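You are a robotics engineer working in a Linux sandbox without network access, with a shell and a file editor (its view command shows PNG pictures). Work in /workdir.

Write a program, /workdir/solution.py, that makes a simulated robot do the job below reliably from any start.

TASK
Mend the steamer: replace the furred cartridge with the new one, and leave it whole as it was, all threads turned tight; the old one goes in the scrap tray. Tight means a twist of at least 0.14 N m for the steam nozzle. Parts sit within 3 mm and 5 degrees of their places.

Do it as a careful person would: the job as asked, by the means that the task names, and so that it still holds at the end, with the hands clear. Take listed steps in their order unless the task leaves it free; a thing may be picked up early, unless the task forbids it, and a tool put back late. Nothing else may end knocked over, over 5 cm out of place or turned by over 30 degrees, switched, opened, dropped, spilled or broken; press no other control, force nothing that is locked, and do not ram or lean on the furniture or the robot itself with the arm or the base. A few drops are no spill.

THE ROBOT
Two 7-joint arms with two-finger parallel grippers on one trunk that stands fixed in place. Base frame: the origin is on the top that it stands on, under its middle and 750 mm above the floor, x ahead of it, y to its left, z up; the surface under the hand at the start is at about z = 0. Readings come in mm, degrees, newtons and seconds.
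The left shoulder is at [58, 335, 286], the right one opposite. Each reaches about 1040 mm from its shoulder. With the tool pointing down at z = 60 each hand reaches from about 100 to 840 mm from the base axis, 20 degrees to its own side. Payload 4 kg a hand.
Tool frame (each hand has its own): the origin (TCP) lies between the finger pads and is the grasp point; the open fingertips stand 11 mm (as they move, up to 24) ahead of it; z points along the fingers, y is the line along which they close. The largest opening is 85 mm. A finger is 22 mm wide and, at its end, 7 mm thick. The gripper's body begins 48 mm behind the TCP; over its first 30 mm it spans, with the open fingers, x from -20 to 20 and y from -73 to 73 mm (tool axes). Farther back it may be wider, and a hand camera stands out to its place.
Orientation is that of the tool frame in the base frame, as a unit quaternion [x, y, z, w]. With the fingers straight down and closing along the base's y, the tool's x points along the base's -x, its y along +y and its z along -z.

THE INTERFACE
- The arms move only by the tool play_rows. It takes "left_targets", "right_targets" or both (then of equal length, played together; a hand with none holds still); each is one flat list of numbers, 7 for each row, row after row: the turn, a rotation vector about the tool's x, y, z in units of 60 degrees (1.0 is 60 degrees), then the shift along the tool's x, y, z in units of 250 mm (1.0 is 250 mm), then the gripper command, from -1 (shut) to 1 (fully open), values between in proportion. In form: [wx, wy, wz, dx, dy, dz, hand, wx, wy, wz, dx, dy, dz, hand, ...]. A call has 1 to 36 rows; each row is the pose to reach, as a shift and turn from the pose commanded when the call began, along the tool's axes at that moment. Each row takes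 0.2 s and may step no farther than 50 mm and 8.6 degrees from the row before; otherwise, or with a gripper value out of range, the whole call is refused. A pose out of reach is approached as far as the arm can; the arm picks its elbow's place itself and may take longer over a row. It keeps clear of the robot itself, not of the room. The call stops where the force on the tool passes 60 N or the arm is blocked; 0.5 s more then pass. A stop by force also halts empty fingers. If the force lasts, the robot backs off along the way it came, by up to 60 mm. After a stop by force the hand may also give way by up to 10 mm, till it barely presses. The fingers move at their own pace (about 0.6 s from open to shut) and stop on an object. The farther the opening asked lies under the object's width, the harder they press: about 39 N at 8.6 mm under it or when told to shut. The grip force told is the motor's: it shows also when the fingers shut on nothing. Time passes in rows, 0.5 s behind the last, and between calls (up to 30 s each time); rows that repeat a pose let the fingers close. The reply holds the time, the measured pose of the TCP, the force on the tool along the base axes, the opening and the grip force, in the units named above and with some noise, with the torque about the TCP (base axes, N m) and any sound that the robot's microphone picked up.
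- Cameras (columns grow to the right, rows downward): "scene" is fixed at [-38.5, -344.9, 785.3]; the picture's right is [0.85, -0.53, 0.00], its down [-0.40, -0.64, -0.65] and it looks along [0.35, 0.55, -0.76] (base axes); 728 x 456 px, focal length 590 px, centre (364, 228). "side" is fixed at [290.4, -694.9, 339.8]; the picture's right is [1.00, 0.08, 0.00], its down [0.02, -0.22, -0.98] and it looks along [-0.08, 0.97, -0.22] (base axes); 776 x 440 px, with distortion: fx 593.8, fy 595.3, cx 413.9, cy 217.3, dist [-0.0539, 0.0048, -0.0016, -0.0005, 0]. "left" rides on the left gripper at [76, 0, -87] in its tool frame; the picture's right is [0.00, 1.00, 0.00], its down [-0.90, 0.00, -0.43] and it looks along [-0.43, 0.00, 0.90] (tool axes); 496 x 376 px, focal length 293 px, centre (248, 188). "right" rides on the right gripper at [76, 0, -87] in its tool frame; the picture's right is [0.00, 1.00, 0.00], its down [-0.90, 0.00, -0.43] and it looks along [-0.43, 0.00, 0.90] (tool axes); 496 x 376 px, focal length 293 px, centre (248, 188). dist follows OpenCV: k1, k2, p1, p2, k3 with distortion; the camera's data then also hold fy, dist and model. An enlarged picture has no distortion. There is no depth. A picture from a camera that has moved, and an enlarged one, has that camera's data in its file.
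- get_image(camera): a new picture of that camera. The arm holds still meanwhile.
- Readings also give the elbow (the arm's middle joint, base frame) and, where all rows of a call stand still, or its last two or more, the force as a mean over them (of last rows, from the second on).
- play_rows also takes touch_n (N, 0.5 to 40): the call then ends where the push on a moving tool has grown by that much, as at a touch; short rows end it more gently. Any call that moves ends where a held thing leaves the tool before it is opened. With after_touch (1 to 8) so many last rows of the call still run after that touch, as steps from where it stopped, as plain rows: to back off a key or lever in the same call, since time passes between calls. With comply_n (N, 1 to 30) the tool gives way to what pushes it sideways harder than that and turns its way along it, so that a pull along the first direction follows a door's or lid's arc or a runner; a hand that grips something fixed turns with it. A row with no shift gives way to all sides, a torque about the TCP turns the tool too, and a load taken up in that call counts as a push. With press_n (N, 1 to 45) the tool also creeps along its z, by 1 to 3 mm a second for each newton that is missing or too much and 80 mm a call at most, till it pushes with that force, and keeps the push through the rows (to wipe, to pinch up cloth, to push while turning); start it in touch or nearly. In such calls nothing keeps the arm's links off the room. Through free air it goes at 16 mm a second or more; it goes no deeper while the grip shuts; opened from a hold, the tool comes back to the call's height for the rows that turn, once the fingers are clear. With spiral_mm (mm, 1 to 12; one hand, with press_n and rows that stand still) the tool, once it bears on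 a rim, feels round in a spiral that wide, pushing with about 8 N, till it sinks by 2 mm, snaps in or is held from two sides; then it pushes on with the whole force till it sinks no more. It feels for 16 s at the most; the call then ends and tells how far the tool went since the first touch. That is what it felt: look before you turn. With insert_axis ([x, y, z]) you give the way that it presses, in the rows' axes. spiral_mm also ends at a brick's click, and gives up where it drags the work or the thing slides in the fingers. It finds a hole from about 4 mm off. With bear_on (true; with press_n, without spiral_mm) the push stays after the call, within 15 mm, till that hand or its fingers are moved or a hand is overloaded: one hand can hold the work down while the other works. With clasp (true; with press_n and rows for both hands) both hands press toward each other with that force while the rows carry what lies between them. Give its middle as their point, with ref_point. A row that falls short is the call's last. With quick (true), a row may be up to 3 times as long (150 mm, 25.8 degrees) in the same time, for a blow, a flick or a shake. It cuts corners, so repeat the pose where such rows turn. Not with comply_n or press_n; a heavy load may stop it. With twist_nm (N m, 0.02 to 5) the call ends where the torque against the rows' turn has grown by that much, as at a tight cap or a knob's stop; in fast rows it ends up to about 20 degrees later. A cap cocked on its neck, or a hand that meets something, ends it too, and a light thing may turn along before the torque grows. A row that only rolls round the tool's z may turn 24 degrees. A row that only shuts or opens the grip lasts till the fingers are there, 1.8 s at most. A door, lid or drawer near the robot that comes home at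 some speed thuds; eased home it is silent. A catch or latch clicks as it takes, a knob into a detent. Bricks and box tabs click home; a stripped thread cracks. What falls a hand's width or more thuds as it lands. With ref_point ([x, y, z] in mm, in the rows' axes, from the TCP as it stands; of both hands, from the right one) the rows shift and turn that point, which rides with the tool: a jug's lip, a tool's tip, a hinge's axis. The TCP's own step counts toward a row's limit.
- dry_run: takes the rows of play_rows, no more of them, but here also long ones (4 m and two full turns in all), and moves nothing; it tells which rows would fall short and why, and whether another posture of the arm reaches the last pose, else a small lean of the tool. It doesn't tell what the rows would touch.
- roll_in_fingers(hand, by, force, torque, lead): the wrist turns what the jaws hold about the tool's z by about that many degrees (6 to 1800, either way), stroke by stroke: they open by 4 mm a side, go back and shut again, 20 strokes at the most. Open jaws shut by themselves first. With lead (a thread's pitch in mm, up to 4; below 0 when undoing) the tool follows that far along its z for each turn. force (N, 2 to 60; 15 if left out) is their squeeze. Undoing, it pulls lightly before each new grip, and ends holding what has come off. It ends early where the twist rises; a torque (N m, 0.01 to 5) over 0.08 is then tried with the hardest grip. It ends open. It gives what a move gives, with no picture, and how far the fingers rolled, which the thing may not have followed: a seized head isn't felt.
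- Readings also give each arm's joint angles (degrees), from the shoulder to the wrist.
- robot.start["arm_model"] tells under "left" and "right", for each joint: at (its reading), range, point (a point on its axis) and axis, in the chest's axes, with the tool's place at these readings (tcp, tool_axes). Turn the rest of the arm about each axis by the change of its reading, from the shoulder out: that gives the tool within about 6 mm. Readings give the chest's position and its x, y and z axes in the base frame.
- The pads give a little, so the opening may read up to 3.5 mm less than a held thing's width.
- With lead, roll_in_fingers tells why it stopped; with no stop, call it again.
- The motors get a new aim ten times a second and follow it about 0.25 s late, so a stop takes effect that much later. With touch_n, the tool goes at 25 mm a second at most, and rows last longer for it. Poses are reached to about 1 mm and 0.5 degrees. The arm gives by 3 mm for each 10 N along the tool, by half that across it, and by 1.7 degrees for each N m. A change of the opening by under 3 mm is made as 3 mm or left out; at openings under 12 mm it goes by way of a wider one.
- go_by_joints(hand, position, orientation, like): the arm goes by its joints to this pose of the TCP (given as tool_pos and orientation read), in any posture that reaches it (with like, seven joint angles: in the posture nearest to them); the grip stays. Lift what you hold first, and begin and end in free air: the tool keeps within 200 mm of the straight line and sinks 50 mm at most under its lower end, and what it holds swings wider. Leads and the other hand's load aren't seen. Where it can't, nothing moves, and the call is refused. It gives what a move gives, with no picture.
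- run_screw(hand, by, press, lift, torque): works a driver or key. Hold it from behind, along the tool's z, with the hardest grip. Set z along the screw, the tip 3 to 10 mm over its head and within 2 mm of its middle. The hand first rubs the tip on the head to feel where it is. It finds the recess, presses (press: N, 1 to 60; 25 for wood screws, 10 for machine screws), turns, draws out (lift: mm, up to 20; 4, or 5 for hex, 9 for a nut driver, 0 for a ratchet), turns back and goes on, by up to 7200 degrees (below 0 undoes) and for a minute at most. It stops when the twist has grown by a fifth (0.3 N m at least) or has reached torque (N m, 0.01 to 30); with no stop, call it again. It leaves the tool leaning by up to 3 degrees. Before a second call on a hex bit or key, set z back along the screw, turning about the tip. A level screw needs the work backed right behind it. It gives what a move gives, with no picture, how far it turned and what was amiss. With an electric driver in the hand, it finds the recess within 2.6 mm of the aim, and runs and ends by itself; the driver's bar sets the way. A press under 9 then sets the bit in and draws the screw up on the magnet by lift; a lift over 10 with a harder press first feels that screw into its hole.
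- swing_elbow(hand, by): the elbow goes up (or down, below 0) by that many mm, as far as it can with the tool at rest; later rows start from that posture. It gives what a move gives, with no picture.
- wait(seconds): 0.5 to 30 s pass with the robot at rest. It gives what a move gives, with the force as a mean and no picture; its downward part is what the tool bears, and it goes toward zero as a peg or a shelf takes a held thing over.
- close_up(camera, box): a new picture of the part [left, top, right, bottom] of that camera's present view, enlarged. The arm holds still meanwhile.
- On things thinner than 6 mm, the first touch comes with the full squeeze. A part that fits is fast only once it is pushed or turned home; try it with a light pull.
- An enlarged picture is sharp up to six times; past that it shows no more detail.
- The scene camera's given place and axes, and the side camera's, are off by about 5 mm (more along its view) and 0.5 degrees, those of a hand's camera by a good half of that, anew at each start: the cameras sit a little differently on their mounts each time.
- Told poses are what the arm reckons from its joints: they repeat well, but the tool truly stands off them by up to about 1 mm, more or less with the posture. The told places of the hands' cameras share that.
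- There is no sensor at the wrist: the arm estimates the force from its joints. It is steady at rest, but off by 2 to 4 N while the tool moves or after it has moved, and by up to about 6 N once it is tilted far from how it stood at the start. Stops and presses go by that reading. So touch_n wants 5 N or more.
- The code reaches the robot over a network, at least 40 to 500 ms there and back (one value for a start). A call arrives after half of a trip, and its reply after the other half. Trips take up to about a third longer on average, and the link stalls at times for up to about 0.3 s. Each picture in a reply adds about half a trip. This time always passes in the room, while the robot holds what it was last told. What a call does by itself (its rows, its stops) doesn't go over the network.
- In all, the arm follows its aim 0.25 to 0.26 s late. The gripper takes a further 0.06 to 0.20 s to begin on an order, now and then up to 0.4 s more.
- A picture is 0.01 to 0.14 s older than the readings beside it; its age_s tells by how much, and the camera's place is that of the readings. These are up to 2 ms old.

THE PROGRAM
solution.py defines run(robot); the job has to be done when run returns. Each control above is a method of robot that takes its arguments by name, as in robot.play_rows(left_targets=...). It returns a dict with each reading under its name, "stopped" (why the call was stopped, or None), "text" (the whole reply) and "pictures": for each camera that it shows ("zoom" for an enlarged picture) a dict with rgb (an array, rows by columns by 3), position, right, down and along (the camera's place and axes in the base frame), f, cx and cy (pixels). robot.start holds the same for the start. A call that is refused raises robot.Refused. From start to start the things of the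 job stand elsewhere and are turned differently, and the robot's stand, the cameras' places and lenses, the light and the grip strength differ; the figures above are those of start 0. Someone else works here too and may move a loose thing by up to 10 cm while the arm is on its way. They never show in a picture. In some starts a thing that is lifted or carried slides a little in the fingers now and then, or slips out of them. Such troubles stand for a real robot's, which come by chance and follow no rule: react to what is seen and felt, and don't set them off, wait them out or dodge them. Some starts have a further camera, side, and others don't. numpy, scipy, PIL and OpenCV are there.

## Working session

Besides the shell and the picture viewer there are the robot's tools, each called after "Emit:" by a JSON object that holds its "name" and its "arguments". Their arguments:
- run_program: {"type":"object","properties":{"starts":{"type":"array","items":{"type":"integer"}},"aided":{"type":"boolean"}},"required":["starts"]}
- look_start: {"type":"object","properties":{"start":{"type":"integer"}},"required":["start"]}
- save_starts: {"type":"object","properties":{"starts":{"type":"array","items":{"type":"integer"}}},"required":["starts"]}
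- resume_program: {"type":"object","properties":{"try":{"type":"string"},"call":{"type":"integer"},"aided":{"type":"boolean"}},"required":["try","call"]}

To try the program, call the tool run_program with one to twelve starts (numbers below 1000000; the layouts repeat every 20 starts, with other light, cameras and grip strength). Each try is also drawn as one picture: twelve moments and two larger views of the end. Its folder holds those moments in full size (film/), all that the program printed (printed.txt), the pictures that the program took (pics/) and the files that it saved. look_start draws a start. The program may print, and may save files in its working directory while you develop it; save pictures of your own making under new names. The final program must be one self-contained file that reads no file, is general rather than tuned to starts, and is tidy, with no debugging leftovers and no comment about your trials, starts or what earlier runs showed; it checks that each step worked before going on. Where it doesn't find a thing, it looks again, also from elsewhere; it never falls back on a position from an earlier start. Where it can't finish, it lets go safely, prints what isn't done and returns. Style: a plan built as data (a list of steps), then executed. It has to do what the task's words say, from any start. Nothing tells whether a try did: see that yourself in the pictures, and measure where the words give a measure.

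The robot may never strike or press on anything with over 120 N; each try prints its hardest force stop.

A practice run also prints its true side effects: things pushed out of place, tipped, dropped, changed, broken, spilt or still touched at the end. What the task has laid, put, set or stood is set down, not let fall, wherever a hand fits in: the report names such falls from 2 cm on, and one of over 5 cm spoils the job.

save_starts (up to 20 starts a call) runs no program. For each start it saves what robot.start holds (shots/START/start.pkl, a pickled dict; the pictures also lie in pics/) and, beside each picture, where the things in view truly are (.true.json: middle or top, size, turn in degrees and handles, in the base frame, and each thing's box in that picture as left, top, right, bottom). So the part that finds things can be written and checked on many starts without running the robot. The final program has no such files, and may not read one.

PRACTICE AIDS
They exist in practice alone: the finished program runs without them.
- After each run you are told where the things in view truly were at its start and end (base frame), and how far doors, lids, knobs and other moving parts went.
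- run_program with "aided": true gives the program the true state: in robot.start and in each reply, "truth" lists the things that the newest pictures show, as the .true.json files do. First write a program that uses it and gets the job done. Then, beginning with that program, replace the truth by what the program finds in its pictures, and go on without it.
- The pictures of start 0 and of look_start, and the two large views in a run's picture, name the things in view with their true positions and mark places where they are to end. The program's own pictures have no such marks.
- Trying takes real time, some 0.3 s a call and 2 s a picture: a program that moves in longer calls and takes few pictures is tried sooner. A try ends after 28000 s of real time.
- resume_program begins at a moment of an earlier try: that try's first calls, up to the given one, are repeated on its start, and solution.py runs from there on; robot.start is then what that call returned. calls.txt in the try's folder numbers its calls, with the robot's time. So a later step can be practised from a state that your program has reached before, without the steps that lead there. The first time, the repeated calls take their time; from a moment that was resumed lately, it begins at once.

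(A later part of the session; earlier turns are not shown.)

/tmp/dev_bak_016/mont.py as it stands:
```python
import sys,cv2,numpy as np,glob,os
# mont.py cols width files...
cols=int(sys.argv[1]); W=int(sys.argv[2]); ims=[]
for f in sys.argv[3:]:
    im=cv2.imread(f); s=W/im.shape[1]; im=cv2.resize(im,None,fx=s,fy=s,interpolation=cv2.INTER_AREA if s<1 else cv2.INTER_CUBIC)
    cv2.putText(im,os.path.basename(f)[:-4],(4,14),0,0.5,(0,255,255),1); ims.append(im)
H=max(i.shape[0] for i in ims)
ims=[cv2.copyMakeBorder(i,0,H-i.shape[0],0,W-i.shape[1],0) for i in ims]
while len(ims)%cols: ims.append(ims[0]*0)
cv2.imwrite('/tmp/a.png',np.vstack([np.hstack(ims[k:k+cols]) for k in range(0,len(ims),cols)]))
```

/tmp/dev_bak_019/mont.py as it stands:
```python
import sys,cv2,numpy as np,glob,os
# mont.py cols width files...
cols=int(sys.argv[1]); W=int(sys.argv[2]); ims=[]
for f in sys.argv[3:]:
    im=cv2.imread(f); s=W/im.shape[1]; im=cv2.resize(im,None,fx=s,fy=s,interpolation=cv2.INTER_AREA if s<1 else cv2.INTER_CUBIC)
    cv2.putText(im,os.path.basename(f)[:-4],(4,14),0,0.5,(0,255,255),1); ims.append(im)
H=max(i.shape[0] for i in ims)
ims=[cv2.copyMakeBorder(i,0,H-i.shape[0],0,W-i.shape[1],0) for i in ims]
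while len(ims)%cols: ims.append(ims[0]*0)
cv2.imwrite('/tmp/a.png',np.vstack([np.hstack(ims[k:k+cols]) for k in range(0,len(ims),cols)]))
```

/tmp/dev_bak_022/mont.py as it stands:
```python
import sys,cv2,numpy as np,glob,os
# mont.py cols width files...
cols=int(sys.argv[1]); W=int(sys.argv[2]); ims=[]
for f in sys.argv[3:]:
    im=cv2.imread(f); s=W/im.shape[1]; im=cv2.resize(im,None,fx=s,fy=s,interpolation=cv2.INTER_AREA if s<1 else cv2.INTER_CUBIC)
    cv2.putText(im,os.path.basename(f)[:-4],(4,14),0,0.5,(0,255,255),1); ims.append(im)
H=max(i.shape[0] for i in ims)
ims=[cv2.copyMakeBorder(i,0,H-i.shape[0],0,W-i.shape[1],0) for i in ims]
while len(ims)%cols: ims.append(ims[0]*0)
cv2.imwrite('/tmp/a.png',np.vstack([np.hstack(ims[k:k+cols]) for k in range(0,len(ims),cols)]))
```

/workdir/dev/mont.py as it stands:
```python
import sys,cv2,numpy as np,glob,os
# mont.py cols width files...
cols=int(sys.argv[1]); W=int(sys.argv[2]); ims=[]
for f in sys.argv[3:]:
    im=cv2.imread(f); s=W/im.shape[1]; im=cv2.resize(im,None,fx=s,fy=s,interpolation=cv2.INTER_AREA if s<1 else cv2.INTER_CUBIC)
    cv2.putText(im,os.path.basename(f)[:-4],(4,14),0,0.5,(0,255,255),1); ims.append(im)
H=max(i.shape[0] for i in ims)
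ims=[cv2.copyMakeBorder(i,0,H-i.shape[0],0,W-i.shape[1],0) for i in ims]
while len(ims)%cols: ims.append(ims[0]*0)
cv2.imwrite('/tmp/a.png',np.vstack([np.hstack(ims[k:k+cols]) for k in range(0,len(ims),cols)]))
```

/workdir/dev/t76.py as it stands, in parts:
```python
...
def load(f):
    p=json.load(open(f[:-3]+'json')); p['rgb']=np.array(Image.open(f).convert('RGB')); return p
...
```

View /tmp/a.png

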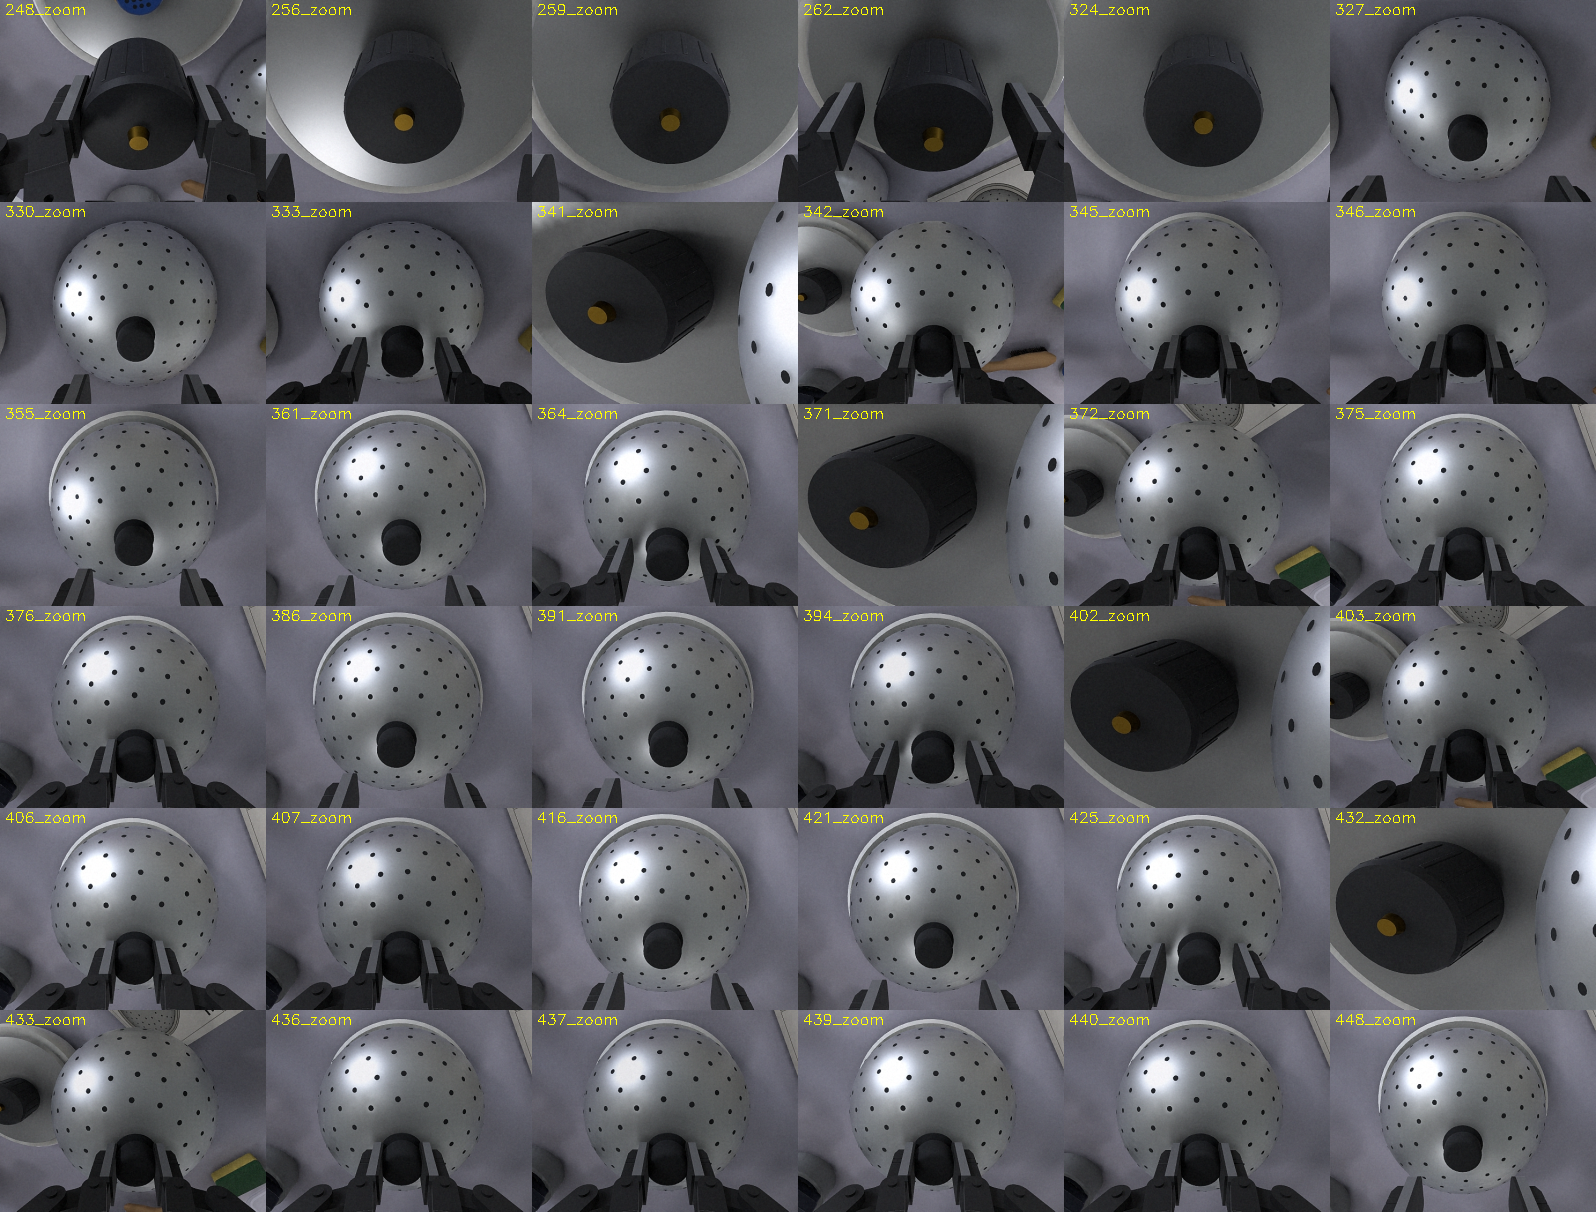

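```bash
cd /workdir && python3 - <<'EOF'
import glob,json,numpy as np
for run in ('052_start10606','048_start9606'):
  print(run)
  for f in sorted(glob.glob(f'runs/{run}/pics/*.json')):
    p=json.load(open(f)); n=int(f.split('/')[-1][:3])
    if 'position' not in p or not 88<n<345: continue
    R=np.array([p['right'],p['down'],p['along']]).T@np.array([[0,1,0],[-.9,0,-.43],[-.43,0,.9]])
    print(' ',f.split('/')[-1][:-5], np.round(p['position']-R@[76,0,-87],1), round(np.degrees(np.arctan2(-R[1,0],-R[0,0]))), 'tilt',round(np.degrees(np.arccos(min(1,-R[2,2])))))
EOF
sed -n '300,325p' runs/052_start10505/calls.txt | tr '\n' ';'; python3 dev/mont.py 6 266 $(ls runs/052_start10606/pics/*.png | awk -F/ '{n=substr($4,1,3)+0; if(n>130&&n<345)print}' | head -36)
```

```text
052_start10606
  090_zoom [ 321.  -208.7  179.1] -116 tilt 4
  093_zoom [225.4  10.6 163. ] -116 tilt 4
  097_zoom [225.5   9.  162.4] 156 tilt 4
  100_zoom [226.6   8.4  92.6] 157 tilt 4
  132_zoom [225.9   9.5 111.2] -27 tilt 4
  137_zoom [381.5 -70.7 166.3] -42 tilt 4
  145_zoom [381.1 -72.1 113.9] -42 tilt 4
  149_zoom [225.8   9.7 163.7] -116 tilt 4
  152_zoom [223.    2.7 165.9] -115 tilt 4
  156_zoom [222.9   2.6  95.9] -115 tilt 4
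  163_right [340.2 236.5 191.6] -116 tilt 4
  164_zoom [340.3 236.5 191.6] -116 tilt 4
  168_zoom [358.3 284.9 193.5] -101 tilt 4
  180_zoom [357.8 284.7 164.6] -115 tilt 4
  181_right [357.8 284.7 164.7] -115 tilt 4
  184_zoom [253.3 167.  164.2] -111 tilt 4
  189_zoom [237.3 177.1  98.9] -34 tilt 4
  192_zoom [238.2 176.9  28.3] -34 tilt 4
  197_zoom [238.1 177.1 152.3] -34 tilt 4
  205_zoom [378.9 109.2 213.8] 90 tilt 45
  218_zoom [203.2  43.8 192.8] 116 tilt 4
  219_zoom [203.3  43.9 192.8] 116 tilt 4
  239_zoom [222.9   3.3 163.9] 116 tilt 4
  252_zoom [380.5 -70.6 163.2] 128 tilt 4
  256_zoom [381.3 -70.2 104.7] 128 tilt 4
  259_zoom [381.7 -71.4  34.3] 128 tilt 4
  267_zoom [202.9  44.5 163.9] 116 tilt 4
  268_zoom [203.   44.4 163.8] 116 tilt 4
  275_zoom [222.1   3.5 172.9] 116 tilt 4
  279_zoom [222.9   4.2 170.3] -156 tilt 4
  282_zoom [222.9   4.1 100. ] -156 tilt 4
048_start9606
  091_zoom [ 319.3 -209.1  179.5] -115 tilt 4
  094_zoom [225.5  10.5 163.4] -115 tilt 4
  098_zoom [226.7  10.  162.9] 157 tilt 4
  101_zoom [226.2   9.2  93. ] 157 tilt 4
  134_zoom [225.2  10.4 111.3] -27 tilt 4
  138_zoom [380.1 100.1 166.6] -27 tilt 4
  146_zoom [379.4  99.6 114.2] -27 tilt 4
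  151_zoom [225.7   9.7 165. ] -116 tilt 4
  154_zoom [223.8   6.8 166.3] -115 tilt 4
  157_zoom [223.9   6.6  96.3] -115 tilt 4
  165_right [336.6 230.3 192.8] -116 tilt 4
  166_zoom [336.5 230.4 193.2] -116 tilt 4
  169_zoom [357.8 286.4 193.3] -101 tilt 4
  179_zoom [358.1 288.4 164.6] -115 tilt 4
  180_right [358.4 288.4 164. ] -115 tilt 4
  183_zoom [250.7 168.5 164.5] -111 tilt 4
  188_zoom [237.7 179.   99.1] -34 tilt 4
  191_zoom [238.  178.3  28.8] -34 tilt 4
  197_zoom [238.5 178.3 153.1] -34 tilt 4
  205_zoom [379.2 109.4 214.2] 90 tilt 45
  217_zoom [204.6  47.1 191.4] 116 tilt 4
  218_zoom [204.4  46.9 191.8] 116 tilt 4
  230_zoom [223.5   5.7 163.8] 116 tilt 4
  241_zoom [380.  101.8 163.8] 144 tilt 4
  245_zoom [381.8  99.8 105.3] 144 tilt 4
  248_zoom [382.1  99.9  34.5] 144 tilt 4
  256_zoom [204.4  46.4 163.7] 116 tilt 4
  257_zoom [204.4  46.3 163.7] 116 tilt 4
  265_zoom [224.2   6.9 173.1] 116 tilt 4
  268_zoom [224.7   6.9 170.6] -156 tilt 4
  271_zoom [224.4   7.9 100.1] -156 tilt 4
  332_zoom [224.6   5.9 163.3] -163 tilt 4
  335_zoom [ 320.2 -208.3  163.5] 115 tilt 4
  338_zoom [ 320.8 -209.2  179.6] 115 tilt 4
  342_zoom [ 320.2 -209.   109.6] 115 tilt 4
300 447.8 s play_rows;301 447.9 s close_up;302 447.9 s close_up;303 450.0 s play_rows;304 452.8 s play_rows;305 452.8 s close_up;306 453.0 s close_up;307 453.8 s play_rows;308 454.7 s play_rows;309 457.7 s play_rows;310 459.6 s play_rows;311 462.2 s play_rows;312 464.8 s play_rows;313 466.3 s play_rows;314 467.9 s play_rows;315 467.9 s close_up;316 469.1 s play_rows;317 470.7 s play_rows;318 471.1 s dry_run;319 472.8 s play_rows;320 472.9 s close_up;321 473.7 s play_rows;322 477.0 s play_rows;323 477.1 s close_up;324 478.3 s play_rows;325 480.4 s play_rows;
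```

View /tmp/a.png

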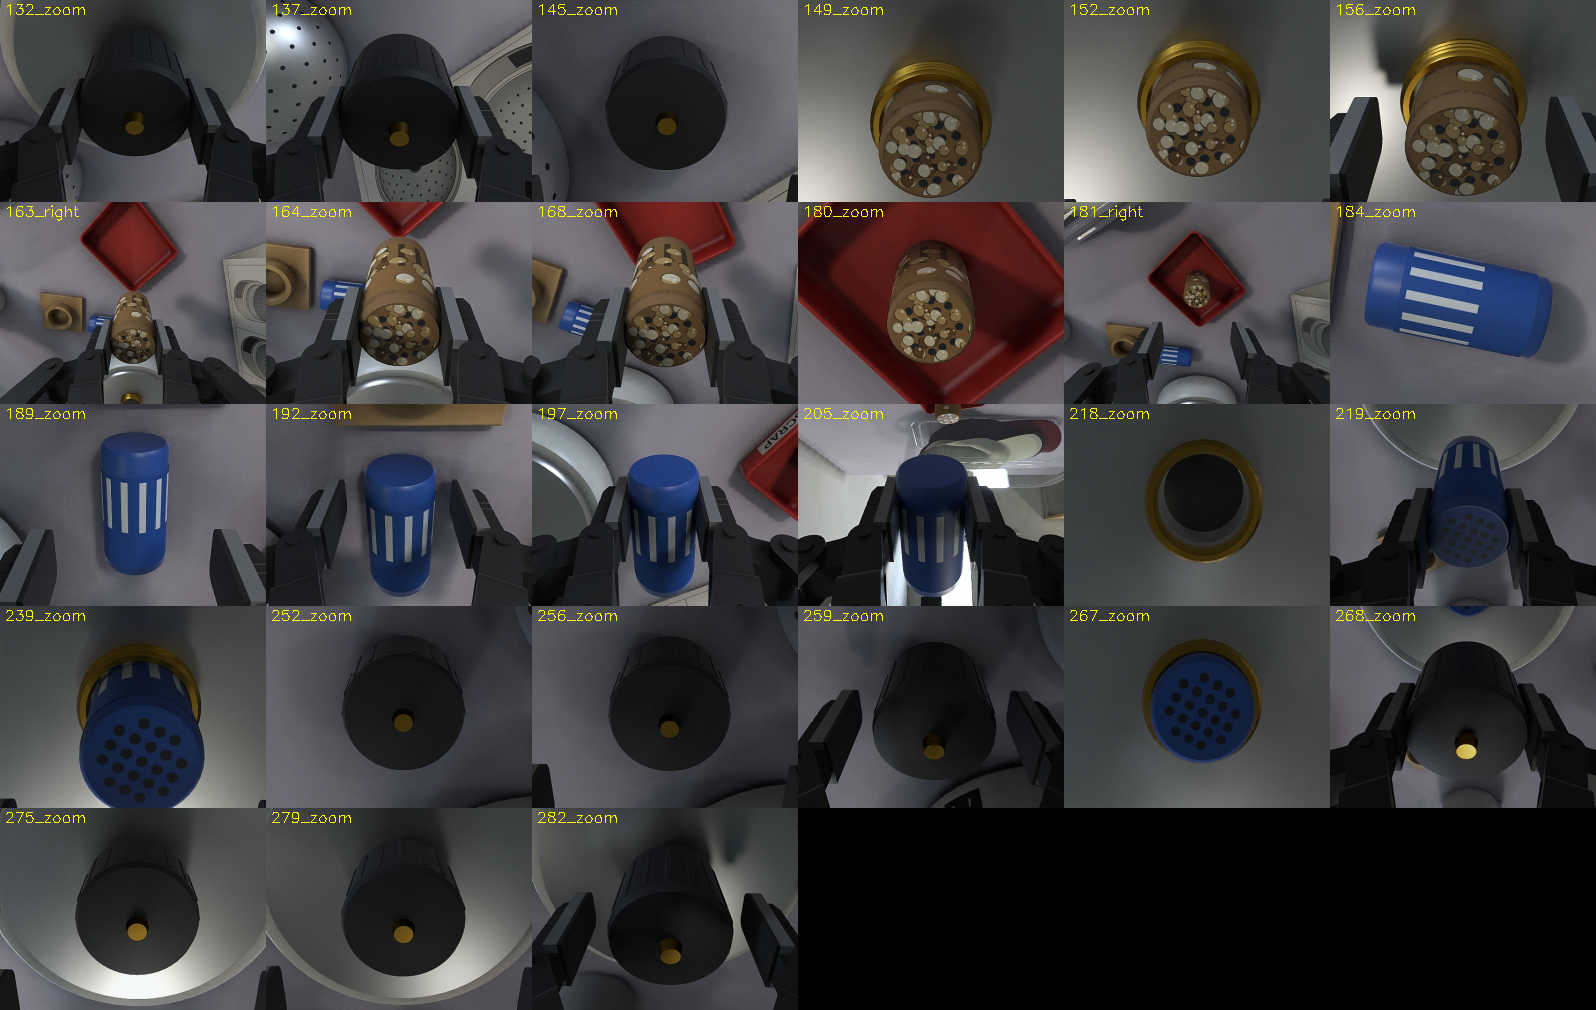

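```bash
cd /workdir && sed -n '78,125p' runs/052_start10606/calls.txt | tr '\n' ';' | sed 's/ s play_rows/ P/g'; cat > solution.py <<'EOF'
def run(robot):
    print("\n".join(l for l in robot.start["text"].split("\n") if not l.startswith(("left_", "chest", "left j")))[:700])
    robot.get_image(camera="scene")
EOF
```

```text
78 118.8 s dry_run;79 121.8 P;80 121.8 s close_up;81 122.7 P;82 126.0 P;83 126.1 s close_up;84 126.9 P;85 128.6 P;86 133.4 P;87 134.2 P;88 135.2 P;89 137.9 P;90 139.6 P;91 142.6 P;92 143.9 P;93 146.9 P;94 148.6 P;95 151.6 P;96 153.0 P;97 156.1 P;98 157.9 P;99 161.0 P;100 162.6 P;101 165.7 P;102 167.3 P;103 170.4 P;104 171.4 P;105 174.3 P;106 176.0 P;107 179.1 P;108 181.6 P;109 181.7 s close_up;110 182.5 s dry_run;111 183.9 P;112 185.9 P;113 185.9 s close_up;114 186.8 P;115 191.6 P;116 194.7 P;117 196.5 P;118 197.7 P;119 199.2 P;120 199.3 s close_up;121 199.6 s dry_run;122 200.8 P;123 203.4 P;124 203.4 s close_up;125 203.7 s dry_run;
```

Emit:
{"name": "resume_program", "arguments": {"try": "052_start10505", "call": 312}}

```text
start 10505: the program ran to its end; ended at 465 s after 1 calls; force stops 0; side effects: steam dome is still touched; picture: runs/053_start10505/film.png
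truly, at the start (base frame, mm): cap steamer middle [275.0, -15.0, 36.0], turned -49.0 degrees; new cartridge middle [226.0, 261.0, 43.0], turned -95.0 degrees; steam dome middle [275.0, -15.0, 105.0], turned -49.0 degrees; scrap tray top [356.0, 299.0, 4.0], turned -73.0 degrees; cap steamer leaflet middle [542.0, 64.0, 133.0], turned -90.0 degrees; scrap tray middle [356.0, 299.0, 15.0], turned -73.0 degrees; spray bottle trigger middle [587.0, -401.0, 225.0], turned to -0.0 degrees (shut 0.0, open 20.0); cartridge board middle [189.0, 237.0, 12.0], turned -100.0 degrees; box lid middle [263.0, 558.0, 100.0], turned -88.0 degrees; spray bottle middle [600.0, -435.0, 135.0], turned -70.0 degrees; baseball cap middle [294.0, 555.0, 74.0], its own corners [[165.0, 634.0, 38.0], [165.0, 491.0, 27.0], [373.0, 480.0, 60.0], [370.0, 616.0, 82.0]], 71% lying open
truly, at the end (base frame, mm): cap steamer middle [275.0, -15.0, 36.0], turned -49.0 degrees; new cartridge middle [276.0, -15.0, 62.0], turned -114.0 degrees; steam dome middle [275.0, -15.0, 105.0], turned -49.0 degrees; furred cartridge middle [358.0, 299.0, 39.0], turned -37.0 degrees; scrap tray top [356.0, 299.0, 4.0], turned -73.0 degrees; cap steamer leaflet middle [542.0, 64.0, 133.0], turned -90.0 degrees; box lid middle [263.0, 558.0, 100.0], turned -88.0 degrees; cartridge board middle [189.0, 237.0, 12.0], turned -100.0 degrees; baseball cap middle [294.0, 555.0, 74.0], its own corners [[165.0, 634.0, 38.0], [165.0, 491.0, 27.0], [373.0, 480.0, 60.0], [370.0, 616.0, 82.0]], 71% lying open; storage box middle [263.0, 558.0, 50.0], turned -88.0 degrees; scrap tray middle [356.0, 299.0, 15.0], turned -73.0 degrees; baseball cap middle [272.0, 564.0, 49.0], its own corners [[123.0, 630.0, 15.0], [133.0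, 480.0, 13.0], [343.0, 488.0, 15.0], [400.0, 657.0, 62.0]], 68% lying open; cap brush middle [209.0, -378.0, 16.0], turned -62.0 degrees
truly, parts that move: spray bottle trigger turns from 0 (shut) to 20 (open) degrees: -0 at the start, -0 to -0 on the way, -0 at the end
time_s: 464.8
right_tool_pos: [275.8, -14.4, 162.0]
right_orientation: [0.991, 0.134, 0.008, 0.001]
right_contact_force: [-5.6, -2.4, 23.0]
right_mean force: [-5.62, -2.36, 22.97]
right_wrist_torque: [-0.28, 0.26, 0.01]
right_grip_width: 26.1
right_grasp_force: 32.1
right_joint angles: [10.4, 40.1, -71.2, 110.1, 44.3, 62.9, -84.8]
right_elbow: [324.0, -292.0, 611.2]
right joints allow a turn about the tool's z of: [190.0, -290.0]
```

```bash
cd /workdir && cp solution.py /tmp/probe.py && cp /tmp/solution_clean_051.py solution.py
```

```text
(no output)
```

```bash
cd /workdir && cmp solution.py /tmp/solution_clean_051.py && echo same && wc -l solution.py && ls && ls dev | head -100 && cat dev/t66.py
```

```text
same
1736 solution.py
__pycache__
dev
pics
runs
shots
solution.py
start0
arm_model.pkl
bak040
bak043
bak046
bak051
build.sh
devtail.py
e1.py
e2.py
e3.py
e4.py
e5.py
ed.py
hd.py
i1.py
i2.py
i3.py
i4.py
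i5.py
i6.py
inj.py
lg.sh
mk.sh
mont.py
off.py
p1_geometry.py
p2_view.py
p2_vision.py
p3_find.py
p4_arm.py
p5_job.py
pr.sh
res.py
sm.py
t1.py
t2.py
t3.py
t30.py
t31.py
t32.py
t33.py
t34.py
t35.py
t36.py
t37.py
t38.py
t39.py
t4.py
t40.py
t41.py
t42.py
t43.py
t44.py
t45.py
t46.py
t47.py
t48.py
t49.py
t5.py
t50.py
t51.py
t52.py
t53.py
t54.py
t55.py
t56.py
t57.py
t58.py
t59.py
t6.py
t60.py
t61.py
t62.py
t63.py
t64.py
t65.py
t66.py
t67.py
t68.py
t69.py
t7.py
t70.py
t71.py
t72.py
t73.py
t74.py
t75.py
t76.py
t77.py
t78.py
t79.py
t8.py
t9.py
tip.py
toss.py
tw.py
x.py
x1.py
x2.py
x3.py
"""t66.py RUN: the nozzle's height on the steamer in the first and the last close-ups that show it there"""
import sys,glob,json; sys.path.insert(0,'/workdir')
from solution import *
from PIL import Image
from multiprocessing import Pool
XY={0:None}
def one(d):
    out=[]; steamer=None
    for f in sorted(glob.glob(d+'/pics/*_zoom.png')):
        p=json.load(open(f[:-3]+'json')); p['rgb']=np.array(Image.open(f).convert('RGB'))
        v=View(p,np.zeros(6)); n=int(f.split('/')[-1][:3])
        mid=(v.size-1)/2
        if steamer is None or n<70:
            g=Pose(at_height(v.on_level(mid,147),52)); q,s=fit(v,[KNOB],g,ON_LEVEL)
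            if s>0.8: steamer=q.foot
            continue
        g=Pose(at_height(steamer,60))
        if not v.shows(g.at(25)[None])[0] or v.position[2]<220 or v.position[2]>300: continue
        q,s=fit(v,NOZZLE.shapes,g,UPRIGHT)
        if s>0.7: out.append(f"#{n}:{q.foot[2]:.1f}")
    return d.split('/')[-1]+' '+' '.join(out)
with Pool(4) as P: print('\n'.join(P.map(one,sorted(glob.glob(f'/workdir/runs/{sys.argv[1]}_start*')))))
```

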